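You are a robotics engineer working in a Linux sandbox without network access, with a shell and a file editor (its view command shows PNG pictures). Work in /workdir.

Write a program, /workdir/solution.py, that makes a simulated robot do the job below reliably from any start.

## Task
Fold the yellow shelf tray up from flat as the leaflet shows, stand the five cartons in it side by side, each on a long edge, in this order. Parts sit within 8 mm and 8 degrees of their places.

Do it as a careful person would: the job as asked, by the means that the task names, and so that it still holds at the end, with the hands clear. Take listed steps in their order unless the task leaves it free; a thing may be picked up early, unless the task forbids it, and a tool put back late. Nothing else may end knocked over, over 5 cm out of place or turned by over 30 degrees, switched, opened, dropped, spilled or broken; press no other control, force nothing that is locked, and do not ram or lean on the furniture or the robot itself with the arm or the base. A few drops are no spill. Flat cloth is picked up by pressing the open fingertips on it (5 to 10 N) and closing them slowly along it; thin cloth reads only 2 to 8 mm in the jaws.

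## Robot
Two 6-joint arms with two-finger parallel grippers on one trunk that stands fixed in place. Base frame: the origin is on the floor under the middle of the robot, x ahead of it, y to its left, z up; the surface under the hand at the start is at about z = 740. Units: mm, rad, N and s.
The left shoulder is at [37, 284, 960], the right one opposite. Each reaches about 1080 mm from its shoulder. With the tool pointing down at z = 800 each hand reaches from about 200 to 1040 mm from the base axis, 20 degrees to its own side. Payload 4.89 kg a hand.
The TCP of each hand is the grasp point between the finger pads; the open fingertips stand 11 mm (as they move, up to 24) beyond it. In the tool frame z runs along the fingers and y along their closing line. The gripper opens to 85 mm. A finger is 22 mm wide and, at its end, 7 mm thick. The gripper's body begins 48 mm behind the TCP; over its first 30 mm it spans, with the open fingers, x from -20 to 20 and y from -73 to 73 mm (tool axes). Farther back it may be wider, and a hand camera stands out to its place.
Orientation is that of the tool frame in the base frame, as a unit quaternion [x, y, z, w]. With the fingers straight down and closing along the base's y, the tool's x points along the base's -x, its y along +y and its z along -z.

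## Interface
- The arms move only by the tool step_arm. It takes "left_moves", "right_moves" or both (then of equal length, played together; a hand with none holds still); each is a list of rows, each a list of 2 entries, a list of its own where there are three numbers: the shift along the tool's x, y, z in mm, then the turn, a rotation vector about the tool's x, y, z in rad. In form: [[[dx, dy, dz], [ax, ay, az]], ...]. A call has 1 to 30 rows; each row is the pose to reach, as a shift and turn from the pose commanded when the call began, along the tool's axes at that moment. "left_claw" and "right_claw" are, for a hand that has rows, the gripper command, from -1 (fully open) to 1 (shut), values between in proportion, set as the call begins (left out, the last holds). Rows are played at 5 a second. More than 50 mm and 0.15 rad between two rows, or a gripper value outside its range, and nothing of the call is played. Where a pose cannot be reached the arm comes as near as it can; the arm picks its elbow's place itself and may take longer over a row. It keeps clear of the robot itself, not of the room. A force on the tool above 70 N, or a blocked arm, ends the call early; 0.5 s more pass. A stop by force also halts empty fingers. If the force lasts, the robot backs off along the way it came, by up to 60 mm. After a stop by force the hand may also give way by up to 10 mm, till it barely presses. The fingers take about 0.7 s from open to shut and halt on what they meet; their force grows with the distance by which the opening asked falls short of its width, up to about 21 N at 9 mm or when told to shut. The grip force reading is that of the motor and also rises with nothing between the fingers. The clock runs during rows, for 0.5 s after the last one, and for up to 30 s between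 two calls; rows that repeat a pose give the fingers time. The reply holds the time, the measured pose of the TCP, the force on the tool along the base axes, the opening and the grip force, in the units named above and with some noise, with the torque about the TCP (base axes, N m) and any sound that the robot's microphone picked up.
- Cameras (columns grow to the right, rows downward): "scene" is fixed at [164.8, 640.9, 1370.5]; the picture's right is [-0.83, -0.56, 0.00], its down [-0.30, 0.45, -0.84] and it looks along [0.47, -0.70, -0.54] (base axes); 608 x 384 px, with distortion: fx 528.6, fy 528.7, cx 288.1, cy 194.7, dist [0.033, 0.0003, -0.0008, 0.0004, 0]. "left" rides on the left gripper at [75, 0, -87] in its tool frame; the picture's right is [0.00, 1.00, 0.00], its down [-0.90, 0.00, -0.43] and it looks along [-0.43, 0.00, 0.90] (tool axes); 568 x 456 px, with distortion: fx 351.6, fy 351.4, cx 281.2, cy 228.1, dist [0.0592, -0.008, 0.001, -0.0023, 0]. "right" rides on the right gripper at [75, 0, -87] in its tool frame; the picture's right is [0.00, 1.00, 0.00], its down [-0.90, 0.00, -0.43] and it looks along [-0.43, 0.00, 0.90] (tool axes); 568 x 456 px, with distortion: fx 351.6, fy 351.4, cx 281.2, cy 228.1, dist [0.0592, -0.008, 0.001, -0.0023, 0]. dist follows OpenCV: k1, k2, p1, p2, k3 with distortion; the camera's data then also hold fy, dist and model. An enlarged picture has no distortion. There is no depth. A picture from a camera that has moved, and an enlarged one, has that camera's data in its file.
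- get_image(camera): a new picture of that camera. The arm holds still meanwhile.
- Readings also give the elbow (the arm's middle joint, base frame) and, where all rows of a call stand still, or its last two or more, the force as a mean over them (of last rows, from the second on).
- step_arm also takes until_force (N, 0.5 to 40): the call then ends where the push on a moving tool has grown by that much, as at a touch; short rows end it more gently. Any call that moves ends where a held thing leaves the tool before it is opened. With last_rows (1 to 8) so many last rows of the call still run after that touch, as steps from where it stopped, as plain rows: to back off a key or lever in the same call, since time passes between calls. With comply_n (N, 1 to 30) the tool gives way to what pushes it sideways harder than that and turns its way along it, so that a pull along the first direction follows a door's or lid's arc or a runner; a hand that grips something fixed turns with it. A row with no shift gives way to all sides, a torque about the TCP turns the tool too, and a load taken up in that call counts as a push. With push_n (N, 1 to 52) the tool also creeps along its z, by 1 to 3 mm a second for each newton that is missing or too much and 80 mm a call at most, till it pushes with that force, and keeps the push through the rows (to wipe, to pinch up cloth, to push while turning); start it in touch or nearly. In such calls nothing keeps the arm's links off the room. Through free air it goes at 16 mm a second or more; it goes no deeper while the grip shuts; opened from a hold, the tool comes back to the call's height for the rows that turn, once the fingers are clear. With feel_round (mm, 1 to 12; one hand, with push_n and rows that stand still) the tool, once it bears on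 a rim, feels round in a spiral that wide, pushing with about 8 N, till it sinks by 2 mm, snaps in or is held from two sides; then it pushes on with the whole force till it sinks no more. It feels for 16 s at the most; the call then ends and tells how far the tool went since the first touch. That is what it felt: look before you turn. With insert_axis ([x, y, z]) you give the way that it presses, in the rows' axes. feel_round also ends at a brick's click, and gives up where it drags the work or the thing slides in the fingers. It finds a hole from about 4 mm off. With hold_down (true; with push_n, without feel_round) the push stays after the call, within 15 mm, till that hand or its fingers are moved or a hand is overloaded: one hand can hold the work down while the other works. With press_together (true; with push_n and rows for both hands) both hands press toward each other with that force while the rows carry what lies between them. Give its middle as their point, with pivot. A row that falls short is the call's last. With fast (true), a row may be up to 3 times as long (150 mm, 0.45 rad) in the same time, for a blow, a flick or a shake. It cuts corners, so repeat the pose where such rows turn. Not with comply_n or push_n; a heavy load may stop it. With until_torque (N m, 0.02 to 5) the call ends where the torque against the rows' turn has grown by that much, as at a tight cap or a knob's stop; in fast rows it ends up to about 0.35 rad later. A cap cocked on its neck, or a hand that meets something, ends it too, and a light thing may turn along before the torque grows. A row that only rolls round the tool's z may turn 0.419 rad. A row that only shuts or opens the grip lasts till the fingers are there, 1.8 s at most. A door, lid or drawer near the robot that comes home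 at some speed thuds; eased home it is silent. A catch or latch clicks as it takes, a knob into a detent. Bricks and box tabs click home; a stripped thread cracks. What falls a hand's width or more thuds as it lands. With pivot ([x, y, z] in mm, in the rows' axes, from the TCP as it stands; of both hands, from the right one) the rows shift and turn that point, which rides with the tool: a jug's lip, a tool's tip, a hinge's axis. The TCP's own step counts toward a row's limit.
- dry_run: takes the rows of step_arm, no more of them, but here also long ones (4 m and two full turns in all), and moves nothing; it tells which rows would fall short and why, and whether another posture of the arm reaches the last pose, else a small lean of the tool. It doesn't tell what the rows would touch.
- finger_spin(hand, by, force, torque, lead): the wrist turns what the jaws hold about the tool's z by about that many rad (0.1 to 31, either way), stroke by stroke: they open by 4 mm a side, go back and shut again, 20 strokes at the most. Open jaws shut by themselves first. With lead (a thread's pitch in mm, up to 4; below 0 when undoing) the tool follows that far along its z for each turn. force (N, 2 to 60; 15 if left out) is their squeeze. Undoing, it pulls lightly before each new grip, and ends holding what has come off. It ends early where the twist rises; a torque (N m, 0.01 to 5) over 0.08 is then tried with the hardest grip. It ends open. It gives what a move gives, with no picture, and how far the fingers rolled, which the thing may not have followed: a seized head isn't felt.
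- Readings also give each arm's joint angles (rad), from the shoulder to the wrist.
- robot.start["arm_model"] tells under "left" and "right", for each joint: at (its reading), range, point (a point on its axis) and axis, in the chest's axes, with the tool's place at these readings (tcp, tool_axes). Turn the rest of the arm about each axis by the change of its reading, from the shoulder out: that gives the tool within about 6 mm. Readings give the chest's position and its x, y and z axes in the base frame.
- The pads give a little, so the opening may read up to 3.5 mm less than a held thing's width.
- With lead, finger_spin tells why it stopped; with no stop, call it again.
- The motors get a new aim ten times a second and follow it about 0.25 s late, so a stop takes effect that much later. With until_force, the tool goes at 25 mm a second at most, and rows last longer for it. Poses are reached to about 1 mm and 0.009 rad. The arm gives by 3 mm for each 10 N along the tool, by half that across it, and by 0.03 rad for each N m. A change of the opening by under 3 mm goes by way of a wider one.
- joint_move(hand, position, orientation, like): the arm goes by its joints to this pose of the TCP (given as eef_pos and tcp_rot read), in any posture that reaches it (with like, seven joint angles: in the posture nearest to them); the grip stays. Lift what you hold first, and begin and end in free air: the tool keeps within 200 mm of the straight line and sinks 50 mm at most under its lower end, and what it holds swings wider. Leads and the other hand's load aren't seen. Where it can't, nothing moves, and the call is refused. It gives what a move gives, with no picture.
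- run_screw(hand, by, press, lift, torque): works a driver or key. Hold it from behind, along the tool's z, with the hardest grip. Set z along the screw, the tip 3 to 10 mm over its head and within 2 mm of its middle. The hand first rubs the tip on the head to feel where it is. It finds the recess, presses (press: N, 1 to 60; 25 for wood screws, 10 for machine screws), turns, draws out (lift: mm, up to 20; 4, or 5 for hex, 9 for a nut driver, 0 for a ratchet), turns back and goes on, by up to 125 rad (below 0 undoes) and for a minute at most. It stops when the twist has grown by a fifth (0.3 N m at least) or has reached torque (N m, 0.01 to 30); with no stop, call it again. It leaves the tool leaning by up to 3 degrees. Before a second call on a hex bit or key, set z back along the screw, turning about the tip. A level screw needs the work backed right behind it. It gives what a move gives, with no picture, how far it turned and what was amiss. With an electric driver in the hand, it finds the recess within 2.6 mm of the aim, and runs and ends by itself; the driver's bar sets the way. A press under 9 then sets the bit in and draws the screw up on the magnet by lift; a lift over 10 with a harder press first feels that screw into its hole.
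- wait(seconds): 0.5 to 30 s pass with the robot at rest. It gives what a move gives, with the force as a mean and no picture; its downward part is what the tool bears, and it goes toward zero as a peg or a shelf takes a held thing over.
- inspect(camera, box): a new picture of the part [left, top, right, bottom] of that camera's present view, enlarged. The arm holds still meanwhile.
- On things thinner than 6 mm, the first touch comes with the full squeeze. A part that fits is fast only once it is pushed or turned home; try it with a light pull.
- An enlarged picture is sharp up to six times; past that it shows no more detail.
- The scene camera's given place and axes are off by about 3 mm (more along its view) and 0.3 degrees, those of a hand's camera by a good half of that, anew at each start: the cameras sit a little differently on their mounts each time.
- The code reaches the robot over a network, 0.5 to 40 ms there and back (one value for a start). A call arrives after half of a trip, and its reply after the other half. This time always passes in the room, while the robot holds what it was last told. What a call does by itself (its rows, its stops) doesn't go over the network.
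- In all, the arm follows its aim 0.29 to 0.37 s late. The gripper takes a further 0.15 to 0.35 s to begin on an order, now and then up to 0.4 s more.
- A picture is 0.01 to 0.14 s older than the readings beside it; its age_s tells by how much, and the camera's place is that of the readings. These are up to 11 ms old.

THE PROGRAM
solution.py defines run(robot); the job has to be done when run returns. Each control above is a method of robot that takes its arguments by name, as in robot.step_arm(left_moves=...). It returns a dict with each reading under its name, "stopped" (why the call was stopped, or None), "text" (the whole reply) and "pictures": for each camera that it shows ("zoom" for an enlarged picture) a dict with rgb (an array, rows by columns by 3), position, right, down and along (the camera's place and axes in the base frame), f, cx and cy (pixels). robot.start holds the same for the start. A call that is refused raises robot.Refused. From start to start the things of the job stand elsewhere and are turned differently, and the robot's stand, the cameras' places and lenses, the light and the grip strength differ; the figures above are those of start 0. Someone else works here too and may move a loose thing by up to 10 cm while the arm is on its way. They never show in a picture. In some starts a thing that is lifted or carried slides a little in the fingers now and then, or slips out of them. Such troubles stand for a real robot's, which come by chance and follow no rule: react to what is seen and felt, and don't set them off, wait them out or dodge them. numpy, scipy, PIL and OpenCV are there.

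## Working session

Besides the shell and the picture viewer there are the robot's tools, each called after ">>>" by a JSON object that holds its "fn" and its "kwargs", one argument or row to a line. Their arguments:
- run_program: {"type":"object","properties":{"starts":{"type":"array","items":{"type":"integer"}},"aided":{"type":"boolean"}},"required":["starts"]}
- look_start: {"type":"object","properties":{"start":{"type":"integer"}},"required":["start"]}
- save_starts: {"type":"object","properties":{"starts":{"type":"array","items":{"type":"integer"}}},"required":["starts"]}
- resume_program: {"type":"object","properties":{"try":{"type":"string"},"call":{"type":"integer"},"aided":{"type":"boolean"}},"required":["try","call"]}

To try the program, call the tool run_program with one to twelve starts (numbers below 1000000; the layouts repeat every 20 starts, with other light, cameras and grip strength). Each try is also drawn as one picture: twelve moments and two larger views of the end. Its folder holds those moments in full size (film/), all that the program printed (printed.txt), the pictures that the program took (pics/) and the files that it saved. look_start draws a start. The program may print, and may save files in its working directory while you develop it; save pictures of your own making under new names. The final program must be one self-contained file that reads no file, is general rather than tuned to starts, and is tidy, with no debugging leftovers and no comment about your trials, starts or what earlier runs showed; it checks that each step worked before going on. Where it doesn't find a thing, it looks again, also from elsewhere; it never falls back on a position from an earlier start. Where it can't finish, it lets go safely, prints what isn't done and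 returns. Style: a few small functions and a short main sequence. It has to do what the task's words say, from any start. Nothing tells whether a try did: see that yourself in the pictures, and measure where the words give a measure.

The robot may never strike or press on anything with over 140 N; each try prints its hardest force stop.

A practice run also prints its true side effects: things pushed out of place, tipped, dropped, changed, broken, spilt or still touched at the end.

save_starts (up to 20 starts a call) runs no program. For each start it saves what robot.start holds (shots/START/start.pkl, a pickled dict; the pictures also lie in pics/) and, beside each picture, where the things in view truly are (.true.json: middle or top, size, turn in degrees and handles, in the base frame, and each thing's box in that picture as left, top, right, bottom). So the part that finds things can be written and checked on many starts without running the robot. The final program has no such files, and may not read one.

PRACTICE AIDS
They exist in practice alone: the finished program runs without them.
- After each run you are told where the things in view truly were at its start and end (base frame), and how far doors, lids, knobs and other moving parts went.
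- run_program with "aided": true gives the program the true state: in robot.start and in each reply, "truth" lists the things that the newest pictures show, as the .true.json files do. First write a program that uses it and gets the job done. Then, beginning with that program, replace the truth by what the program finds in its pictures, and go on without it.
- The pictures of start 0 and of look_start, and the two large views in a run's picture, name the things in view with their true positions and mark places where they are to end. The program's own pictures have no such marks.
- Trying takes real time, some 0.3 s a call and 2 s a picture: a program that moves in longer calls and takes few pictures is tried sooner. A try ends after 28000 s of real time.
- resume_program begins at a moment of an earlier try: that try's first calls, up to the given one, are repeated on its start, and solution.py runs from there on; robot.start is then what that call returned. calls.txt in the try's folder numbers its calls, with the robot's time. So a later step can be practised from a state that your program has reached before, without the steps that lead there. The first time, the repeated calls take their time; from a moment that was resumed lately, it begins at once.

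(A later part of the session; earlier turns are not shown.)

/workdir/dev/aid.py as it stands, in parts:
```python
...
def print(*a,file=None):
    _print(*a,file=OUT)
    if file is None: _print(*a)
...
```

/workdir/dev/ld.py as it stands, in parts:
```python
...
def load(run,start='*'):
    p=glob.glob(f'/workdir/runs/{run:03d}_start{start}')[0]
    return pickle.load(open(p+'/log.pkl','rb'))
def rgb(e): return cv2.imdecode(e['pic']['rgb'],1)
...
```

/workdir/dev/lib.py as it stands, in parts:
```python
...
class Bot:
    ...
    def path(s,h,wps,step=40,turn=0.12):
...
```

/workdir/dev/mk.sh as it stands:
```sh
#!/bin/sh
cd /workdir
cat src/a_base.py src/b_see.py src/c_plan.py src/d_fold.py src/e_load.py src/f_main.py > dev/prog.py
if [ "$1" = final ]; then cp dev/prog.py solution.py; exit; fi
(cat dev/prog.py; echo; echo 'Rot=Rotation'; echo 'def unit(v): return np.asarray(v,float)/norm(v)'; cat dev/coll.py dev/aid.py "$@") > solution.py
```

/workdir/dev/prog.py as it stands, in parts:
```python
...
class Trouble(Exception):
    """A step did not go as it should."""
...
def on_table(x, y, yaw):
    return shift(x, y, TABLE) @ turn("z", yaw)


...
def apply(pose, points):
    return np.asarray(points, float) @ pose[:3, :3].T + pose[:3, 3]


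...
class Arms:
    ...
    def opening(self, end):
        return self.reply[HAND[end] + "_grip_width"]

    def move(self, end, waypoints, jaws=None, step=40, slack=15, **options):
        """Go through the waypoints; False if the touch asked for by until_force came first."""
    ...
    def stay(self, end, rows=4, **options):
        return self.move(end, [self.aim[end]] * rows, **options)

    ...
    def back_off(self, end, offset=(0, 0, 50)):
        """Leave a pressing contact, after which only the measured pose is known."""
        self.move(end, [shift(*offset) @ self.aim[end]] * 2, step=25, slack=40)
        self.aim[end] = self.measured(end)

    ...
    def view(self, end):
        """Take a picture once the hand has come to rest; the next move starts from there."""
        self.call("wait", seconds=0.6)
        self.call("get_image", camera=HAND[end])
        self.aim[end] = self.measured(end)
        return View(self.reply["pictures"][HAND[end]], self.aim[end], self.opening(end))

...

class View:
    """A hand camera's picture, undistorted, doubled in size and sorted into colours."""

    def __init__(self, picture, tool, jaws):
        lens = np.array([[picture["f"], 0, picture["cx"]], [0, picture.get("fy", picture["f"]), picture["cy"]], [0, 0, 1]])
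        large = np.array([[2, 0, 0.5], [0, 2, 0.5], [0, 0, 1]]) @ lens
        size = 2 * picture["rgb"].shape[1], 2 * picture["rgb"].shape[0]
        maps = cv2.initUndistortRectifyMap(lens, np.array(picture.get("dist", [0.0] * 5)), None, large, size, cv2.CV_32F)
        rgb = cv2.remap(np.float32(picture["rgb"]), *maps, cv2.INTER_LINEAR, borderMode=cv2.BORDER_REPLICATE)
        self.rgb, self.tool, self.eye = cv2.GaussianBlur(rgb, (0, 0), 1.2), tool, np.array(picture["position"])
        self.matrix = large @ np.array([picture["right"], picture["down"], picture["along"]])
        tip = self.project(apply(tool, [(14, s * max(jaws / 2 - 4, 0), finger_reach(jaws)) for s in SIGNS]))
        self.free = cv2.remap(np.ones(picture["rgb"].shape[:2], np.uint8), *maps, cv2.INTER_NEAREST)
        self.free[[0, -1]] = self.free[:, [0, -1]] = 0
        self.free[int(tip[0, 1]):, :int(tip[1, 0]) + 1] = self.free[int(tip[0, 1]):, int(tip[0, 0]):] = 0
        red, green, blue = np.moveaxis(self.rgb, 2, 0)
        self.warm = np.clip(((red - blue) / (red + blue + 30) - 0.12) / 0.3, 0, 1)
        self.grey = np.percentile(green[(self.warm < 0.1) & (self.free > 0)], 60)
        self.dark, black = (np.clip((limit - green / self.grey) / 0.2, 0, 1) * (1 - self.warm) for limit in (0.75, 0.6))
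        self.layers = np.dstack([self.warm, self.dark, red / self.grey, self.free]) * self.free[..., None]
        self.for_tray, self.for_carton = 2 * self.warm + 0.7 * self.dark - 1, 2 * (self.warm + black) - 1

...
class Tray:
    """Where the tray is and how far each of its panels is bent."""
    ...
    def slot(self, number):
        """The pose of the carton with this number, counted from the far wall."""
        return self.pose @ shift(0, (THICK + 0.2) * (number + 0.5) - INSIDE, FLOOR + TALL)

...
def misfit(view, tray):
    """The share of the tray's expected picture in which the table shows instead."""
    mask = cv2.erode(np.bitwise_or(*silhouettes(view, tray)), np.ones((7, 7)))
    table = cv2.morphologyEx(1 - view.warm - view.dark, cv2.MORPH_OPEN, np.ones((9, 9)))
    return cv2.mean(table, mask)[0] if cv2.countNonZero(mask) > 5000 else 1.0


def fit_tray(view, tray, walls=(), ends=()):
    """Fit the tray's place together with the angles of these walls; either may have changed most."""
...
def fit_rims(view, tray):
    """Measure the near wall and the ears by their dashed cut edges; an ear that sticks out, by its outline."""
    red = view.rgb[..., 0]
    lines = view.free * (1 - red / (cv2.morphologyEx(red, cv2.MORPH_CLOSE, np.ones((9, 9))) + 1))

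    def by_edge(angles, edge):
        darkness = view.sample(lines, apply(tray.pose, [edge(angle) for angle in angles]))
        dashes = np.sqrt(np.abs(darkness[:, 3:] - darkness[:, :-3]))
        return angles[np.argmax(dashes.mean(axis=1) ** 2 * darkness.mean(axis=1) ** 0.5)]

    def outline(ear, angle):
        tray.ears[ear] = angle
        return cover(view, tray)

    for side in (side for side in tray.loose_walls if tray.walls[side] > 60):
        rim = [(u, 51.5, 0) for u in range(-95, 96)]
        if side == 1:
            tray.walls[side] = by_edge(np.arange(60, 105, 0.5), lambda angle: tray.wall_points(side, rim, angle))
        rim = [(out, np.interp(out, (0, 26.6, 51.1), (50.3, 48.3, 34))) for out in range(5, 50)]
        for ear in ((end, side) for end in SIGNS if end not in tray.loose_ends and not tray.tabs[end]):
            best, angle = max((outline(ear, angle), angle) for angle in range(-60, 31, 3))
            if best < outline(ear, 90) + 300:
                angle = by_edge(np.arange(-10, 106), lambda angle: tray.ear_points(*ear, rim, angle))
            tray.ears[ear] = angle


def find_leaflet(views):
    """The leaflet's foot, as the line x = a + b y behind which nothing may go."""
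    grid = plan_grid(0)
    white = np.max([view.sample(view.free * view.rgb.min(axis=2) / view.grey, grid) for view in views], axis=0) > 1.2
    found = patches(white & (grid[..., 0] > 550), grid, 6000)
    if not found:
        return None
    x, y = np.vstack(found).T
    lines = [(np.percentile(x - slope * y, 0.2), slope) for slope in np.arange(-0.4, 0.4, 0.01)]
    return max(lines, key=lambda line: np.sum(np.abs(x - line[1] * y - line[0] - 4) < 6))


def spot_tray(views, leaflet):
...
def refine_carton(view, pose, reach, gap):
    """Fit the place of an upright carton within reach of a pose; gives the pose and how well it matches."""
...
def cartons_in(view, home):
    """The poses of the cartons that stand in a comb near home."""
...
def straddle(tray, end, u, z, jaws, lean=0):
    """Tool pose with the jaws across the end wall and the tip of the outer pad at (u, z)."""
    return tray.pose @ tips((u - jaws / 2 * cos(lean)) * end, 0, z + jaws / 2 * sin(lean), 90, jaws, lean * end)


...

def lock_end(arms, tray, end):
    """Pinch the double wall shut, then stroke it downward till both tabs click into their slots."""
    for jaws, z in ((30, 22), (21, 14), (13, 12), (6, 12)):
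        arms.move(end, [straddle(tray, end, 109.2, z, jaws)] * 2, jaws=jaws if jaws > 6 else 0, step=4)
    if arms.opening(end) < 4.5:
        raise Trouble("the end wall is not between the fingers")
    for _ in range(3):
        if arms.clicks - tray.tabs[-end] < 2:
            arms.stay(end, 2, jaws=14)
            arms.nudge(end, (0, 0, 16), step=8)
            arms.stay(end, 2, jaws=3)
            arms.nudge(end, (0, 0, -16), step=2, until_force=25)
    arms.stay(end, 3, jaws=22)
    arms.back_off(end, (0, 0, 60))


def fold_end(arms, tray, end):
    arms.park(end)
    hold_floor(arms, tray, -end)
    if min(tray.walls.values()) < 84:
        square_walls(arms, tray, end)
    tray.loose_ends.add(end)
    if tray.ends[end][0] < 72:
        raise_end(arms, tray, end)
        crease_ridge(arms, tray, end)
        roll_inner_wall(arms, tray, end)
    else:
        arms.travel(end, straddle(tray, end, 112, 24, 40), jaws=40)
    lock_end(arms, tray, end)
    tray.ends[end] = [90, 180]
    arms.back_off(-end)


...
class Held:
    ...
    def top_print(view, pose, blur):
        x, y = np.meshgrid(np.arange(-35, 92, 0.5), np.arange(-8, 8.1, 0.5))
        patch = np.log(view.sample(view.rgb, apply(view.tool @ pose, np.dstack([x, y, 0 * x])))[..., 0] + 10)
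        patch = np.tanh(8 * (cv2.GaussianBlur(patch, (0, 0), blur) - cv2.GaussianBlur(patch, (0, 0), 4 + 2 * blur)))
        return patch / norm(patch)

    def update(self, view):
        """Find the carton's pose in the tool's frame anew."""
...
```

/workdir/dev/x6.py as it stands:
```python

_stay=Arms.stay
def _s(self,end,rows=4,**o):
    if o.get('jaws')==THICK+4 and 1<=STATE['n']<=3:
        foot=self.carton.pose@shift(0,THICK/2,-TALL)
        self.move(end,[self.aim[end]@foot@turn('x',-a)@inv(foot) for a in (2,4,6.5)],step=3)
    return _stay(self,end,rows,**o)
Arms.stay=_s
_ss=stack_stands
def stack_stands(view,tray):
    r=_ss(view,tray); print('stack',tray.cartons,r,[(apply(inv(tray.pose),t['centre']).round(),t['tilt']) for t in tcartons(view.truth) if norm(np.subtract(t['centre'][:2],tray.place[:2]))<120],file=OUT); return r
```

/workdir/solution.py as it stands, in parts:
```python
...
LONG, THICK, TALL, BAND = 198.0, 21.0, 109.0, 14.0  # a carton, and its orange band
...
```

```bash
cd /workdir; for d in runs/03[89]* runs/04[1-6]* runs/05[56]* runs/060*; do [ -f $d/trace.txt ] && echo "$(basename $d) $(grep 'lock_end' $d/trace.txt | awk '{w=$0; sub(/.* w=/,"",w); split(w,a," "); split(a[2],c,"="); split(a[3],g,"="); if ($1-t>20) {n=0; printf " ||"}; t=$1; n++; if(n==3||n==4||n==7||n==8||n==12||n==16) printf " %s/%d/%s", a[1], g[2], c[2]}')"; done
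```

```text
038_start42 
038_start43  || 12.8/0/0 2.1/34/0 || 16.2/14/0 6.4/40/0 6.6/17/0 6.6/17/2 || 15.0/9/2 6.6/41/2 6.8/17/2 6.8/18/4
038_start44 
038_start45  || 14.9/8/0 6.1/27/0 6.4/11/0 6.4/11/2 || 17.3/13/2 6.4/26/2 6.7/11/2 6.7/11/4
039_start46  || 16.3/12/0 6.4/41/0 6.4/14/0 6.4/17/2 || 16.3/16/2 6.5/7/2 6.9/16/2 6.9/15/4
039_start62  || 16.5/14/0 6.5/28/0 6.4/15/0 6.4/15/2 || 17.2/16/2 6.2/29/2 6.8/15/2 6.8/14/4
039_start63  || 17.4/10/0 6.4/25/0 6.8/8/0 6.5/8/2 || 16.8/8/2 6.2/25/2 6.1/8/2 6.1/8/4
039_start64  || 17.2/9/0 6.5/14/0 6.3/10/0 6.3/9/2 || 17.0/12/2 6.4/22/2 6.3/9/2 6.3/9/4
041_start47  || 16.5/14/0 6.3/8/0 6.3/14/0 6.3/14/2 || 16.4/17/2 6.4/43/2 6.7/15/2 6.7/15/4
041_start48 
041_start49 
041_start50  || 16.1/10/0 6.2/41/0 6.5/14/0 6.5/15/2 || 15.3/9/2 6.8/41/2 6.2/14/2 6.2/15/4
042_start49 
043_start49 
044_start48  || 17.2/10/0 6.4/22/0 6.9/9/0 6.4/10/2 || 18.1/12/2 14.8/22/2 9.6/17/2 9.0/16/2 6.7/10/4
044_start49  || 14.8/8/0 6.3/38/0 6.9/19/0 6.9/19/2 || 13.0/0/2 6.6/37/2 6.9/19/2 6.9/18/4
044_start51  || 15.7/9/0 6.4/27/0 6.5/11/0 6.5/12/2 || 18.0/13/2 6.3/27/2 6.5/11/2 6.5/12/4
044_start52  || 15.2/11/0 7.8/9/0 6.5/21/0 6.5/20/2 || 14.2/5/2 6.3/40/2 6.3/16/2 6.3/20/4
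045_start52  || 15.6/14/0 6.5/40/0 6.4/17/0 6.4/21/2 || 14.1/12/2 6.3/41/2 6.5/17/2 6.5/19/4
045_start53  || 17.3/12/0 14.8/26/0 6.9/11/0 6.0/13/2 || 16.8/13/2 6.5/7/2 6.8/12/2 6.8/13/4
045_start54 
045_start55  || 15.3/8/0 6.2/36/0 6.5/12/0 6.5/13/2 || 17.1/17/2 6.5/8/2 6.9/12/2 6.7/13/4
046_start54  || 17.5/13/0 14.3/29/0 8.9/18/0 7.3/14/0 6.9/11/2 || 16.9/12/2 6.3/30/2 6.6/10/2 6.6/11/4
046_start56  || 17.0/9/0 6.5/22/0 6.1/7/0 6.1/7/2 || 17.4/10/2 11.6/21/2 6.3/7/2 6.3/8/4
046_start57  || 17.4/11/0 6.5/22/0 6.8/10/0 6.8/9/2 || 17.0/11/2 6.3/16/2 6.5/9/2 6.5/10/4
046_start58  || 16.5/11/0 6.4/22/0 7.0/14/0 7.0/14/2 || 16.4/11/2 6.5/19/2 6.2/13/2 6.2/14/4
046_start59 
055_start59  || 17.2/8/0 6.3/22/0 6.7/9/0 6.6/9/2 || 16.6/7/2 6.3/22/2 6.7/9/2 6.7/9/4
055_start79  || 17.0/10/0 6.2/28/0 6.6/9/0 6.3/9/2 || 17.3/13/2 6.3/10/2 6.9/9/2 6.4/13/4
056_start79  || 12.8/0/0 2.3/22/0 || 12.4/3/0 6.5/29/0 6.3/8/0 6.3/9/0 6.4/11/0 6.4/11/0 || 14.0/3/0 6.5/28/0 6.3/7/0 6.3/10/0 6.4/11/0 6.4/10/0 || 13.6/3/0 6.7/20/0 6.4/9/0 6.4/10/0 6.5/10/0 6.5/10/0
060_start60  || 16.5/13/0 6.5/31/0 6.5/13/0 6.5/13/2 || 16.2/8/2 6.5/20/2 6.9/13/2 6.9/14/4
060_start61  || 16.5/12/0 6.4/26/0 6.0/13/0 6.0/13/2 || 17.6/14/2 6.6/25/2 6.7/13/2 6.7/13/4
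060_start65  || 17.6/12/0 14.7/26/0 9.0/15/0 9.0/15/0 7.5/20/0 3.7/0/0 || 14.3/5/0 6.7/19/0 6.1/8/0 6.1/9/2 || 17.3/11/2 6.4/19/2 6.3/8/2 6.3/9/4
060_start66  || 16.7/12/0 6.3/24/0 6.3/12/0 6.3/12/2 || 16.5/10/2 6.4/23/2 6.8/12/2 6.4/12/4
060_start67 
060_start68  || 16.4/12/0 6.3/14/0 6.4/11/0 6.4/11/2 || 17.1/11/2 6.4/22/2 6.3/11/2 6.3/12/4
060_start69  || 17.6/11/0 6.3/20/0 6.2/8/0 6.2/8/2 || 17.4/11/2 6.1/7/2 6.9/10/2 6.9/11/4
060_start99  || 16.8/16/0 6.3/18/0 6.7/14/0 6.1/15/2 || 15.1/9/2 6.3/27/2 7.0/14/2 7.0/15/4
```

```bash
cd /workdir; python - <<'E'
p='src/d_fold.py'; s=open(p).read()
old=s[s.index('def lock_end'):s.index('def fold_end')]
new='''def lock_end(arms, tray, end):
    """Pinch the double wall shut, easing its tabs over the floor, then stroke it down till both click home."""
    at = lambda z, jaws=6: straddle(tray, end, 109.2, z, jaws)
    for jaws, z in ((30, 20), (21, 9), (13, 7)):
        arms.move(end, [at(z, jaws)] * 2, jaws=jaws, step=4)
    arms.move(end, [at(7), at(7), at(7), at(14)], jaws=0, step=2)
    if arms.opening(end) < 4.5:
        raise Trouble("the end wall is not between the fingers")
    for _ in range(4):
        if arms.clicks - tray.tabs[-end] < 2:
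            arms.stay(end, 2, jaws=15)
            arms.move(end, [at(28)], step=8)
            arms.stay(end, 2, jaws=3)
            arms.move(end, [at(12)], step=2, until_force=25)
    arms.stay(end, 3, jaws=22)
    arms.back_off(end, (0, 0, 60))


'''
s=s.replace(old,new); open(p,'w').write(s)
p='src/b_see.py' if 'class View' in open('src/b_see.py').read() else 'src/a_base.py'; s=open(p).read(); print(p)
old=s[s.index('        red, green, blue = np.moveaxis(self.rgb, 2, 0)'):s.index('        self.for_tray')]
new='''        warmth = lambda rgb: (rgb[..., 0] - rgb[..., 2]) / (rgb[..., 0] + rgb[..., 2] + 0.25)
        plain = self.rgb[(warmth(self.rgb) < 0.2) & (self.free > 0)]
        self.rgb /= np.percentile(plain, 60, axis=0).astype(np.float32)  # the table becomes (1, 1, 1)
        self.warm = np.clip((warmth(self.rgb) - 0.12) / 0.3, 0, 1)
        self.dark, black = (np.clip((limit - self.rgb[..., 1]) / 0.2, 0, 1) * (1 - self.warm) for limit in (0.75, 0.6))
        self.layers = np.dstack([self.warm, self.dark, self.rgb[..., 0], self.free]) * self.free[..., None]
'''
s=s.replace(old,new)
s=s.replace("np.ones((9, 9))) + 1))","np.ones((9, 9))) + 0.01))")
s=s.replace("view.free * view.rgb.min(axis=2) / view.grey","view.free * view.rgb.min(axis=2)")
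open(p,'w').write(s)
p='src/e_load.py'; s=open(p).read(); s=s.replace("[..., 0] + 10)","[..., 0] + 0.1)"); open(p,'w').write(s)
E
grep -n "grey" src/*.py; cp dev/prog.py dev/prog_old.py; dev/mk.sh
cat > dev/reg.py <<'E'
# offline regression of the perception on logged views, optionally with a changed cast / gain / blur
import sys; sys.path.insert(0,'/workdir/dev')
from ld import *
import ld
pat=sys.argv[1]; gain=np.array(eval(sys.argv[2])) if len(sys.argv)>2 else np.ones(3); blur=float(sys.argv[3]) if len(sys.argv)>3 else 0
def mk(e):
    p=dict(e['pic']); im=np.float32(rgb(e))*gain
    if blur: im=cv2.GaussianBlur(im,(0,0),blur)+np.random.normal(0,3,im.shape)
    p['rgb']=np.uint8(np.clip(im,0,255)); return View(p,e['tool'],e['jaws'])
def tr(e):
    t=Tray(); t.__dict__.update(pickle.loads(pickle.dumps(e['tray']))); return t
for p in sorted(glob.glob(f'/workdir/runs/{pat}/log.pkl')):
    L=pickle.load(open(p,'rb')); V=[mk(e) for e in L[:2]]; lf=find_leaflet(V); out=f"{p.split('/')[-2]} leaf {np.round(lf,2) if lf else None} spot {spot_tray(V,lf) if lf else None}"
    mis=[];st=[];cs=[];held=[];ears=[]; H=None
    for e in L:
        if e['label']=='find_tray' and e['tray']['place'] is not None:
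            t=tr(e); v=mk(e); fit_tray(v,t,t.loose_walls,t.loose_ends); fit_rims(v,t); mis.append(misfit(v,t)-0.02*t.cartons)
            if t.cartons: st.append(min(refine_carton(v,t.slot(i),9,1.2)[1] for i in range(t.cartons)))
            if len(mis)>13: break
        if e['label']=='find_cartons' and len(cs)<2:
            v=mk(e); home=on_table(*apply(e['tool'],(0,0,0))[:2],180); C=cartons_in(v,home); cs.append([round(float(refine_carton(v,c,3,1.2)[1]),2) for c in C])
    print(out,'misfit',round(max(mis),3),'stack',np.round(st,2).tolist(),'cartons',cs,flush=True)
E
OMP_NUM_THREADS=1 timeout 550 python dev/reg.py '060_start6[017]' & OMP_NUM_THREADS=1 timeout 550 python dev/reg.py '060_start6[589]'; wait
```

```text
src/b_see.py
060_start60 leaf [751.1  -0.1] spot [590.4 -36.9 103.2] misfit 0.017 stack [0.41999998688697815, 0.20000000298023224, 0.23000000417232513, 0.1599999964237213, 0.1599999964237213] cartons [[0.51, 0.5, 0.45], [0.51, 0.42]]
060_start65 leaf [835.7  -0. ] spot [649.8  10.7  63.4] misfit 0.012 stack [0.44999998807907104, 0.3700000047683716, 0.23999999463558197] cartons [[0.53, 0.37, 0.35], [0.5, 0.59]]
060_start61 leaf [702.3  -0.1] spot [478.5 -44.4  95.4] misfit 0.008 stack [0.4399999976158142, 0.25999999046325684, 0.25999999046325684, 0.17000000178813934, 0.17000000178813934] cartons [[0.42], [0.42, 0.72]]
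060_start68 leaf [771.2   0.2] spot [516.5  55.3  42.5] misfit 0.014 stack [0.4099999964237213, 0.20999999344348907, 0.23999999463558197, 0.18000000715255737, 0.15000000596046448] cartons [[], [0.42, 0.59]]
060_start67 leaf [963.8  -0. ] spot [707.  -23.1  88.9] misfit 0.001 stack [] cartons []
060_start69 leaf [782.4   0.1] spot [582.  -77.2  42.1] misfit 0.014 stack [0.3799999952316284, 0.2199999988079071, 0.27000001072883606, 0.14000000059604645] cartons [[0.47, 0.51, 0.59], [0.45, 0.55]]
```

```bash
cd /workdir; sed -i 's/np.round(st,2).tolist()/[round(float(x),2) for x in st]/' dev/reg.py; (OMP_NUM_THREADS=1 timeout 570 python dev/reg.py '060_start6[0689]' '(.55,.62,.72)' 0.8 | sed 's/^/dim /') & (OMP_NUM_THREADS=1 timeout 570 python dev/reg.py '060_start6[0689]' '(1.55,1.4,1.25)' 0.5 | sed 's/^/bright /'); wait
```

```text
dim 060_start60 leaf [751.5  -0.1] spot [590.4 -36.8 103.2] misfit 0.018 stack [0.43, 0.23, 0.22, 0.17, 0.17] cartons [[0.47, 0.46, 0.4], [0.49, 0.4]]
dim 060_start66 leaf [766.    0.1] spot [589.9   2.6  49. ] misfit 0.02 stack [0.4, 0.21, 0.22, 0.17] cartons [[0.52], []]
dim 060_start68 leaf [772.    0.2] spot [516.5  55.2  42.5] misfit 0.016 stack [0.4, 0.23, 0.23, 0.19, 0.17] cartons [[], [0.41, 0.57]]
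dim 060_start69 leaf [782.7   0.1] spot [582.2 -77.2  42.3] misfit 0.013 stack [0.4, 0.21, 0.28, 0.18] cartons [[0.45, 0.57, 0.48], [0.43, 0.54]]
bright 060_start60 leaf [751.4  -0.1] spot [590.3 -36.9 103.2] misfit 0.017 stack [0.4, 0.19, 0.21, 0.15, 0.14] cartons [[0.49, 0.49, 0.43], [0.5, 0.41]]
bright 060_start66 leaf [766.    0.1] spot [590.    2.5  49.1] misfit 0.02 stack [0.39, 0.18, 0.19, 0.17] cartons [[0.43], []]
bright 060_start68 leaf [771.6   0.2] spot [516.6  55.3  42.6] misfit 0.015 stack [0.41, 0.22, 0.24, 0.18, 0.16] cartons [[], [0.42, 0.59]]
bright 060_start69 leaf [782.5   0.1] spot [582.1 -77.3  42. ] misfit 0.013 stack [0.39, 0.22, 0.27, 0.15] cartons [[0.46, 0.5, 0.58], [0.44, 0.54]]
```

```bash
cd /workdir; python - <<'E'
s=open('dev/x6.py').read()
s=s.replace("if o.get('jaws')==THICK+4 and","if STATE.get('hook') and o.get('jaws')==THICK+4 and")
s+='''
_ft2=find_tray
def find_tray(arms,tray):
    v=_ft2(arms,tray)
    if 'hook' not in STATE: STATE['hook']=min(norm(tray.place-p) for p in ((615,-15,114),(591,-39,103)))<8
    return v
'''
open('dev/x6.py','w').write(s)
E
dev/mk.sh dev/x6.py; python -c "import ast;ast.parse(open('solution.py').read())"
```

```text
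(no output)
```

>>> {"fn": "run_program", "kwargs": {
  "starts": [119,80,87,70,71,72,73,74,75,76,77,78],
  "aided": true
}}

```text
start 119: the program ran to its end; ended at 1131 s after 544 calls; force stops 0; side effects: none; picture: runs/061_start119/film.png
truly, at the start (base frame, mm): yellow shelf tray middle [615.0, -15.0, 741.0], turned 114.0 degrees; sealed battery carton middle [634.0, 376.0, 800.0], turned 35.0 degrees; sealed battery carton middle [666.0, 331.0, 800.0], turned 35.0 degrees; sealed battery carton middle [698.0, 285.0, 800.0], turned 35.0 degrees; sealed battery carton middle [519.0, -303.0, 800.0], turned 13.0 degrees; sealed battery carton middle [532.0, -358.0, 800.0], turned 13.0 degrees; yellow shelf tray right inner wall middle [536.0, 158.0, 741.0], turned to -0.0 degrees (shut 90.0, open 0.0); carton comb middle [525.0, -331.0, 755.0], turned -77.0 degrees; yellow shelf tray right wall top middle [548.0, 133.0, 741.0], turned to -0.0 degrees (shut 90.0, open 0.0); yellow shelf tray right outer wall middle [559.0, 107.0, 741.0], turned to 0.0 degrees (shut 90.0, open 0.0); yellow shelf tray right front ear middle [634.0, 135.0, 741.0], turned to 0.0 degrees (shut 90.0, open 0.0); yellow shelf tray right back ear middle [489.0, 70.0, 741.0], turned to 0.0 degrees (shut 90.0, open 0.0); yellow shelf tray left inner wall middle [693.0, -188.0, 741.0], turned to -0.0 degrees (shut 90.0, open 0.0); yellow shelf tray left wall top middle [682.0, -163.0, 741.0], turned to -0.0 degrees (shut 90.0, open 0.0); carton comb middle [666.0, 331.0, 755.0], turned -55.0 degrees; yellow shelf tray left back ear middle [596.0, -166.0, 741.0], turned to 0.0 degrees (shut 90.0, open 0.0)
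truly, at the end (base frame, mm): yellow shelf tray middle [727.0, -13.0, 741.0], turned 88.0 degrees; sealed battery carton middle [729.0, -12.0, 796.0], turned -92.0 degrees; sealed battery carton middle [750.0, -13.0, 796.0], turned -92.0 degrees; sealed battery carton middle [770.0, -15.0, 796.0], turned -92.0 degrees; sealed battery carton middle [709.0, -10.0, 796.0], turned -92.0 degrees; sealed battery carton middle [688.0, -10.0, 796.0], turned -92.0 degrees; carton comb middle [525.0, -331.0, 755.0], turned -77.0 degrees; carton comb middle [666.0, 331.0, 755.0], turned -55.0 degrees; black plug middle [516.0, -601.0, 746.0], turned 179.0 degrees
truly, parts that move: yellow shelf tray right inner wall turns from 90 (shut) to 0 (open) degrees: -0 at the start, -0 to 105.6 on the way, 91.7 at the end; yellow shelf tray right wall top turns from 90 (shut) to 0 (open) degrees: -0 at the start, -0 to 103.1 on the way, 87.5 at the end; yellow shelf tray right outer wall turns from 90 (shut) to 0 (open) degrees: 0 at the start, -0.1 to 91 on the way, 89.5 at the end; yellow shelf tray right front ear turns from 90 (shut) to 0 (open) degrees: 0 at the start, -59.7 to 148.5 on the way, 89.5 at the end; yellow shelf tray right back ear turns from 90 (shut) to 0 (open) degrees: 0 at the start, -27.7 to 159.8 on the way, 89.5 at the end; yellow shelf tray left inner wall turns from 90 (shut) to 0 (open) degrees: -0 at the start, -0 to 93.1 on the way, 91.7 at the end; yellow shelf tray left wall top turns from 90 (shut) to 0 (open) degrees: -0 at the start, -0 to 103.6 on the way, 88.2 at the end; yellow shelf tray left back ear turns from 90 (shut) to 0 (open) degrees: 0 at the start, -27.7 to 157.9 on the way, 89.5 at the end
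Trouble: the cartons do not stand side by side in the tray.
Trouble: the cartons do not stand side by side in the tray.
Trouble: the cartons do not stand side by side in the tray.
The tray is folded and holds the five cartons.

start 80: the program ran to its end; ended at 1038 s after 510 calls; force stops 0; side effects: none; picture: runs/061_start80/film.png
truly, at the start (base frame, mm): yellow shelf tray middle [591.0, -39.0, 741.0], turned 103.0 degrees; sealed battery carton middle [718.0, 324.0, 800.0], turned -33.0 degrees; sealed battery carton middle [688.0, 277.0, 800.0], turned -33.0 degrees; sealed battery carton middle [657.0, 230.0, 800.0], turned -33.0 degrees; sealed battery carton middle [648.0, -410.0, 800.0], turned -2.0 degrees; sealed battery carton middle [646.0, -466.0, 800.0], turned -2.0 degrees; yellow shelf tray left back ear middle [543.0, -183.0, 741.0], turned to 0.0 degrees (shut 90.0, open 0.0); yellow shelf tray left inner wall middle [635.0, -224.0, 741.0], turned to -0.0 degrees (shut 90.0, open 0.0); yellow shelf tray left wall top middle [628.0, -197.0, 741.0], turned to -0.0 degrees (shut 90.0, open 0.0); yellow shelf tray left outer wall middle [622.0, -169.0, 741.0], turned to 0.0 degrees (shut 90.0, open 0.0); carton comb middle [647.0, -438.0, 755.0], turned -92.0 degrees; yellow shelf tray right inner wall middle [548.0, 146.0, 741.0], turned to -0.0 degrees (shut 90.0, open 0.0); carton comb middle [688.0, 277.0, 755.0], turned -123.0 degrees; yellow shelf tray right wall top middle [554.0, 119.0, 741.0], turned to -0.0 degrees (shut 90.0, open 0.0); yellow shelf tray right front ear middle [639.0, 105.0, 741.0], turned to 0.0 degrees (shut 90.0, open 0.0); yellow shelf tray right outer wall middle [560.0, 92.0, 741.0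], turned to 0.0 degrees (shut 90.0, open 0.0)
truly, at the end (base frame, mm): sealed battery carton middle [572.0, -37.0, 796.0], turned -90.0 degrees; sealed battery carton middle [592.0, -37.0, 796.0], turned -90.0 degrees; sealed battery carton middle [613.0, -37.0, 796.0], turned -90.0 degrees; sealed battery carton middle [551.0, -40.0, 796.0], turned -90.0 degrees; sealed battery carton middle [530.0, -40.0, 796.0], turned -90.0 degrees; carton comb middle [647.0, -438.0, 755.0], turned -92.0 degrees; carton comb middle [688.0, 277.0, 755.0], turned -123.0 degrees; yellow shelf tray right wall top middle [569.0, 66.0, 793.0], turned to 87.4 degrees (shut 90.0, open 0.0); yellow plug middle [626.0, -702.0, 746.0], turned 179.0 degrees; black plug middle [566.0, -701.0, 746.0], turned 179.0 degrees
truly, parts that move: yellow shelf tray left back ear turns from 90 (shut) to 0 (open) degrees: 0 at the start, -41.9 to 155.2 on the way, 89.5 at the end; yellow shelf tray left inner wall turns from 90 (shut) to 0 (open) degrees: -0 at the start, -0 to 100.2 on the way, 90.6 at the end; yellow shelf tray left wall top turns from 90 (shut) to 0 (open) degrees: -0 at the start, -0 to 103.4 on the way, 88.6 at the end; yellow shelf tray left outer wall turns from 90 (shut) to 0 (open) degrees: 0 at the start, 0 to 90.7 on the way, 89.5 at the end; yellow shelf tray right inner wall turns from 90 (shut) to 0 (open) degrees: -0 at the start, -0 to 107.6 on the way, 92.7 at the end; yellow shelf tray right wall top turns from 90 (shut) to 0 (open) degrees: -0 at the start, -0 to 103.1 on the way, 87.4 at the end; yellow shelf tray right front ear turns from 90 (shut) to 0 (open) degrees: 0 at the start, -46.1 to 152.4 on the way, 89.5 at the end; yellow shelf tray right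 outer wall turns from 90 (shut) to 0 (open) degrees: 0 at the start, -0.1 to 91 on the way, 89.5 at the end
Trouble: the cartons do not stand side by side in the tray.
Trouble: the cartons do not stand side by side in the tray.
Trouble: the cartons do not stand side by side in the tray.
The tray is folded and holds the five cartons.

start 87: the program ran to its end; ended at 932 s after 454 calls; force stops 0; side effects: none; picture: runs/061_start87/film.png
truly, at the start (base frame, mm): yellow shelf tray middle [706.0, -24.0, 741.0], turned -91.0 degrees; sealed battery carton middle [794.0, 347.0, 800.0], turned -8.0 degrees; sealed battery carton middle [786.0, 292.0, 800.0], turned -8.0 degrees; sealed battery carton middle [779.0, 236.0, 800.0], turned -8.0 degrees; sealed battery carton middle [663.0, -314.0, 800.0], turned -35.0 degrees; sealed battery carton middle [631.0, -360.0, 800.0], turned -35.0 degrees; carton comb middle [647.0, -337.0, 755.0], turned -125.0 degrees; yellow shelf tray right inner wall middle [701.0, -214.0, 741.0], turned to -0.0 degrees (shut 90.0, open 0.0); yellow shelf tray right front ear middle [623.0, -152.0, 741.0], turned to 0.0 degrees (shut 90.0, open 0.0); yellow shelf tray right wall top middle [702.0, -186.0, 741.0], turned to -0.0 degrees (shut 90.0, open 0.0); yellow shelf tray right outer wall middle [703.0, -158.0, 741.0], turned to 0.0 degrees (shut 90.0, open 0.0); yellow shelf tray right back ear middle [782.0, -155.0, 741.0], turned to 0.0 degrees (shut 90.0, open 0.0); yellow shelf tray front wall middle [625.0, -22.0, 741.0], turned to -0.0 degrees (shut 90.0, open 0.0); yellow shelf tray back wall middle [787.0, -26.0, 741.0], turned to -0.0 degrees (shut 90.0, open 0.0)
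truly, at the end (base frame, mm): sealed battery carton middle [730.0, -28.0, 796.0], turned -71.0 degrees; sealed battery carton middle [749.0, -22.0, 796.0], turned -71.0 degrees; sealed battery carton middle [769.0, -16.0, 796.0], turned -71.0 degrees; sealed battery carton middle [711.0, -36.0, 796.0], turned -71.0 degrees; sealed battery carton middle [690.0, -42.0, 796.0], turned -71.0 degrees; carton comb middle [786.0, 292.0, 755.0], turned -98.0 degrees; carton comb middle [647.0, -337.0, 755.0], turned -125.0 degrees; yellow shelf tray right wall top middle [764.0, -131.0, 793.0], turned to 87.8 degrees (shut 90.0, open 0.0); yellow shelf tray left wall top middle [696.0, 69.0, 793.0], turned to 88.3 degrees (shut 90.0, open 0.0); yellow shelf tray right front ear middle [734.0, -142.0, 766.0], turned to 89.5 degrees (shut 90.0, open 0.0)
truly, parts that move: yellow shelf tray right inner wall turns from 90 (shut) to 0 (open) degrees: -0 at the start, -0 to 105.4 on the way, 91.4 at the end; yellow shelf tray right front ear turns from 90 (shut) to 0 (open) degrees: 0 at the start, -36.3 to 154.4 on the way, 89.5 at the end; yellow shelf tray right wall top turns from 90 (shut) to 0 (open) degrees: -0 at the start, -0.5 to 103.2 on the way, 87.8 at the end; yellow shelf tray right outer wall turns from 90 (shut) to 0 (open) degrees: 0 at the start, 0 to 91 on the way, 89.5 at the end; yellow shelf tray right back ear turns from 90 (shut) to 0 (open) degrees: 0 at the start, -51.7 to 150.5 on the way, 89.5 at the end; yellow shelf tray front wall turns from 90 (shut) to 0 (open) degrees: -0 at the start, -0 to 151.7 on the way, 88.3 at the end; yellow shelf tray back wall turns from 90 (shut) to 0 (open) degrees: -0 at the start, -0 to 155.3 on the way, 90.7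 at the end; yellow shelf tray left inner wall turns from 90 (shut) to 0 (open) degrees: -0 at the start, -0 to 99.5 on the way, 91.9 at the end
The tray is folded and holds the five cartons.

start 70: the program ran to its end; ended at 969 s after 467 calls; force stops 0; side effects: none; picture: runs/061_start70/film.png
truly, at the start (base frame, mm): yellow shelf tray middle [652.0, -161.0, 741.0], turned -119.0 degrees; sealed battery carton middle [671.0, 312.0, 800.0], turned 30.0 degrees; sealed battery carton middle [699.0, 263.0, 800.0], turned 30.0 degrees; sealed battery carton middle [726.0, 215.0, 800.0], turned 30.0 degrees; sealed battery carton middle [695.0, -380.0, 800.0], turned 8.0 degrees; sealed battery carton middle [703.0, -435.0, 800.0], turned 8.0 degrees; carton comb middle [699.0, -407.0, 755.0], turned -82.0 degrees; yellow shelf tray left front ear middle [646.0, -10.0, 741.0], turned to -0.0 degrees (shut 90.0, open 0.0); yellow shelf tray right back ear middle [659.0, -313.0, 741.0], turned to 0.0 degrees (shut 90.0, open 0.0); yellow shelf tray right inner wall middle [560.0, -328.0, 741.0], turned to -0.0 degrees (shut 90.0, open 0.0); yellow shelf tray right wall top middle [573.0, -303.0, 741.0], turned to -0.0 degrees (shut 90.0, open 0.0); yellow shelf tray right outer wall middle [587.0, -279.0, 741.0], turned to 0.0 degrees (shut 90.0, open 0.0); yellow shelf tray left wall top middle [731.0, -20.0, 741.0], turned to -0.0 degrees (shut 90.0, open 0.0); yellow shelf tray left inner wall middle [745.0, 5.0, 741.0], turned to -0.0 degrees (shut 90.0, open 0.0); yellow shelf tray left outer wall middle [717.0, -44.0, 741.0], turned to 0.0 degrees (shut 90.0, open 0.0); yellow shelf tray front wall middle [581.0, -122.0,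 741.0], turned to -0.0 degrees (shut 90.0, open 0.0)
truly, at the end (base frame, mm): yellow shelf tray middle [673.0, -86.0, 741.0], turned -112.0 degrees; sealed battery carton middle [675.0, -86.0, 796.0], turned -112.0 degrees; sealed battery carton middle [694.0, -93.0, 796.0], turned -112.0 degrees; sealed battery carton middle [713.0, -100.0, 796.0], turned -112.0 degrees; sealed battery carton middle [655.0, -78.0, 796.0], turned -112.0 degrees; sealed battery carton middle [635.0, -69.0, 796.0], turned -112.0 degrees; carton comb middle [699.0, -407.0, 755.0], turned -82.0 degrees; carton comb middle [699.0, 263.0, 755.0], turned -60.0 degrees; yellow shelf tray right wall top middle [633.0, -184.0, 793.0], turned to 87.7 degrees (shut 90.0, open 0.0); yellow shelf tray right outer wall middle [632.0, -186.0, 767.0], turned to 89.5 degrees (shut 90.0, open 0.0); yellow shelf tray right inner wall middle [634.0, -182.0, 768.0], turned to 91.5 degrees (shut 90.0, open 0.0); yellow shelf tray left wall top middle [713.0, 12.0, 793.0], turned to 87.5 degrees (shut 90.0, open 0.0)
truly, parts that move: yellow shelf tray left front ear turns from 90 (shut) to 0 (open) degrees: -0 at the start, -27.7 to 153.7 on the way, 89.5 at the end; yellow shelf tray right back ear turns from 90 (shut) to 0 (open) degrees: 0 at the start, -53.4 to 150.4 on the way, 89.5 at the end; yellow shelf tray right inner wall turns from 90 (shut) to 0 (open) degrees: -0 at the start, -0 to 102 on the way, 91.5 at the end; yellow shelf tray right wall top turns from 90 (shut) to 0 (open) degrees: -0 at the start, -0 to 103.9 on the way, 87.7 at the end; yellow shelf tray right outer wall turns from 90 (shut) to 0 (open) degrees: 0 at the start, -0.1 to 90.9 on the way, 89.5 at the end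; yellow shelf tray left wall top turns from 90 (shut) to 0 (open) degrees: -0 at the start, -0 to 103.4 on the way, 87.5 at the end; yellow shelf tray left inner wall turns from 90 (shut) to 0 (open) degrees: -0 at the start, -0 to 94.4 on the way, 92.5 at the end; yellow shelf tray left outer wall turns from 90 (shut) to 0 (open) degrees: 0 at the start, -0.1 to 90.8 on the way, 89.5 at the end
The tray is folded and holds the five cartons.

start 71: the program ran to its end; ended at 976 s after 483 calls; force stops 0; side effects: none; picture: runs/061_start71/film.png
truly, at the start (base frame, mm): yellow shelf tray middle [616.0, 108.0, 741.0], turned -115.0 degrees; sealed battery carton middle [621.0, 473.0, 800.0], turned 9.0 degrees; sealed battery carton middle [630.0, 418.0, 800.0], turned 9.0 degrees; sealed battery carton middle [638.0, 363.0, 800.0], turned 9.0 degrees; sealed battery carton middle [527.0, -165.0, 800.0], turned -10.0 degrees; sealed battery carton middle [518.0, -220.0, 800.0], turned -10.0 degrees; carton comb middle [630.0, 418.0, 755.0], turned -81.0 degrees; carton comb middle [522.0, -192.0, 755.0], turned -100.0 degrees; yellow shelf tray right back ear middle [634.0, -43.0, 741.0], turned to 0.0 degrees (shut 90.0, open 0.0); yellow shelf tray right inner wall middle [536.0, -65.0, 741.0], turned to -0.0 degrees (shut 90.0, open 0.0); yellow shelf tray left inner wall middle [696.0, 280.0, 741.0], turned to -0.0 degrees (shut 90.0, open 0.0); yellow shelf tray right wall top middle [548.0, -40.0, 741.0], turned to -0.0 degrees (shut 90.0, open 0.0); yellow shelf tray left wall top middle [684.0, 255.0, 741.0], turned to -0.0 degrees (shut 90.0, open 0.0); yellow shelf tray left front ear middle [598.0, 258.0, 741.0],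 turned to -0.0 degrees (shut 90.0, open 0.0); yellow shelf tray right outer wall middle [560.0, -14.0, 741.0], turned to 0.0 degrees (shut 90.0, open 0.0); yellow shelf tray left outer wall middle [672.0, 229.0, 741.0], turned to 0.0 degrees (shut 90.0, open 0.0)
truly, at the end (base frame, mm): sealed battery carton middle [666.0, 133.0, 796.0], turned -85.0 degrees; sealed battery carton middle [687.0, 134.0, 796.0], turned -85.0 degrees; sealed battery carton middle [707.0, 137.0, 796.0], turned -85.0 degrees; sealed battery carton middle [646.0, 132.0, 796.0], turned -85.0 degrees; sealed battery carton middle [625.0, 129.0, 796.0], turned -85.0 degrees; carton comb middle [522.0, -192.0, 755.0], turned -100.0 degrees; carton comb middle [630.0, 418.0, 755.0], turned -81.0 degrees; yellow shelf tray left wall top middle [655.0, 237.0, 793.0], turned to 87.5 degrees (shut 90.0, open 0.0); yellow shelf tray left outer wall middle [655.0, 239.0, 767.0], turned to 89.5 degrees (shut 90.0, open 0.0); yellow shelf tray left inner wall middle [655.0, 234.0, 768.0], turned to 91.7 degrees (shut 90.0, open 0.0); yellow shelf tray right wall top middle [674.0, 26.0, 793.0], turned to 88.5 degrees (shut 90.0, open 0.0)
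truly, parts that move: yellow shelf tray right back ear turns from 90 (shut) to 0 (open) degrees: 0 at the start, -42 to 151.6 on the way, 89.5 at the end; yellow shelf tray right inner wall turns from 90 (shut) to 0 (open) degrees: -0 at the start, -0 to 104.2 on the way, 91.7 at the end; yellow shelf tray left inner wall turns from 90 (shut) to 0 (open) degrees: -0 at the start, -0 to 104.1 on the way, 91.7 at the end; yellow shelf tray right wall top turns from 90 (shut) to 0 (open) degrees: -0 at the start, -0 to 102.9 on the way, 88.5 at the end; yellow shelf tray left wall top turns from 90 (shut) to 0 (open) degrees: -0 at the start, -0 to 103 on the way, 87.5 at the end; yellow shelf tray left front ear turns from 90 (shut) to 0 (open) degrees: -0 at the start, -42.6 to 155.8 on the way, 89.5 at the end; yellow shelf tray right outer wall turns from 90 (shut) to 0 (open) degrees: 0 at the start, -0.1 to 91 on the way, 89.5 at the end; yellow shelf tray left outer wall turns from 90 (shut) to 0 (open) degrees: 0 at the start, -0.1 to 90.7 on the way, 89.5 at the end
The tray is folded and holds the five cartons.

start 72: the program ran to its end; ended at 1037 s after 489 calls; force stops 0; side effects: none; picture: runs/061_start72/film.png
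truly, at the start (base frame, mm): yellow shelf tray middle [765.0, -43.0, 741.0], turned 39.0 degrees; sealed battery carton middle [718.0, 302.0, 800.0], turned 9.0 degrees; sealed battery carton middle [727.0, 247.0, 800.0], turned 9.0 degrees; sealed battery carton middle [736.0, 192.0, 800.0], turned 9.0 degrees; sealed battery carton middle [742.0, -390.0, 800.0], turned -27.0 degrees; sealed battery carton middle [716.0, -440.0, 800.0], turned -27.0 degrees; carton comb middle [727.0, 247.0, 755.0], turned -81.0 degrees; yellow shelf tray left inner wall middle [619.0, -164.0, 741.0], turned to 0.0 degrees (shut 90.0, open 0.0); yellow shelf tray left wall top middle [640.0, -146.0, 741.0], turned to 0.0 degrees (shut 90.0, open 0.0); yellow shelf tray left front ear middle [716.0, -186.0, 741.0], turned to -0.0 degrees (shut 90.0, open 0.0); yellow shelf tray left outer wall middle [662.0, -128.0, 741.0], turned to 0.0 degrees (shut 90.0, open 0.0); carton comb middle [729.0, -415.0, 755.0], turned -117.0 degrees; yellow shelf tray right back ear middle [815.0, 101.0, 741.0], turned to 0.0 degrees (shut 90.0, open 0.0); yellow shelf tray left back ear middle [615.0, -64.0, 741.0], turned to -0.0 degrees (shut 90.0, open 0.0); yellow shelf tray back wall middle [714.0, 20.0, 741.0], turned to -0.0 degrees (shut 90.0, open 0.0); yellow shelf tray right outer wall middle [869.0, 42.0, 741.0], turned to 0.0 degrees (shut 90.0, open 0.0)
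truly, at the end (base frame, mm): sealed battery carton middle [695.0, -106.0, 796.0], turned -121.0 degrees; sealed battery carton middle [713.0, -116.0, 796.0], turned -121.0 degrees; sealed battery carton middle [730.0, -127.0, 796.0], turned -121.0 degrees; sealed battery carton middle [678.0, -94.0, 796.0], turned -121.0 degrees; sealed battery carton middle [661.0, -83.0, 796.0], turned -121.0 degrees; carton comb middle [729.0, -415.0, 755.0], turned -117.0 degrees; carton comb middle [727.0, 247.0, 755.0], turned -81.0 degrees; yellow shelf tray left wall top middle [639.0, -195.0, 793.0], turned to 88.1 degrees (shut 90.0, open 0.0); yellow shelf tray left outer wall middle [638.0, -197.0, 767.0], turned to 89.5 degrees (shut 90.0, open 0.0)
truly, parts that move: yellow shelf tray left inner wall turns from 90 (shut) to 0 (open) degrees: 0 at the start, 0 to 103.9 on the way, 91.1 at the end; yellow shelf tray left wall top turns from 90 (shut) to 0 (open) degrees: 0 at the start, 0 to 98.6 on the way, 88.1 at the end; yellow shelf tray left front ear turns from 90 (shut) to 0 (open) degrees: -0 at the start, -50 to 153.7 on the way, 89.5 at the end; yellow shelf tray left outer wall turns from 90 (shut) to 0 (open) degrees: 0 at the start, -0.1 to 90.9 on the way, 89.5 at the end; yellow shelf tray right back ear turns from 90 (shut) to 0 (open) degrees: 0 at the start, -43.6 to 157.6 on the way, 89.6 at the end; yellow shelf tray left back ear turns from 90 (shut) to 0 (open) degrees: -0 at the start, -43.6 to 156.9 on the way, 89.5 at the end; yellow shelf tray back wall turns from 90 (shut) to 0 (open) degrees: -0 at the start, -0 to 153.3 on the way, 91.2 at the end; yellow shelf tray right outer wall turns from 90 (shut) to 0 (open) degrees: 0 at the start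, -0.1 to 90.9 on the way, 89.5 at the end
Trouble: the carton slipped out of the left hand.
The tray is folded and holds the five cartons.

start 73: the program ran to its end; ended at 996 s after 480 calls; force stops 0; side effects: none; picture: runs/061_start73/film.png
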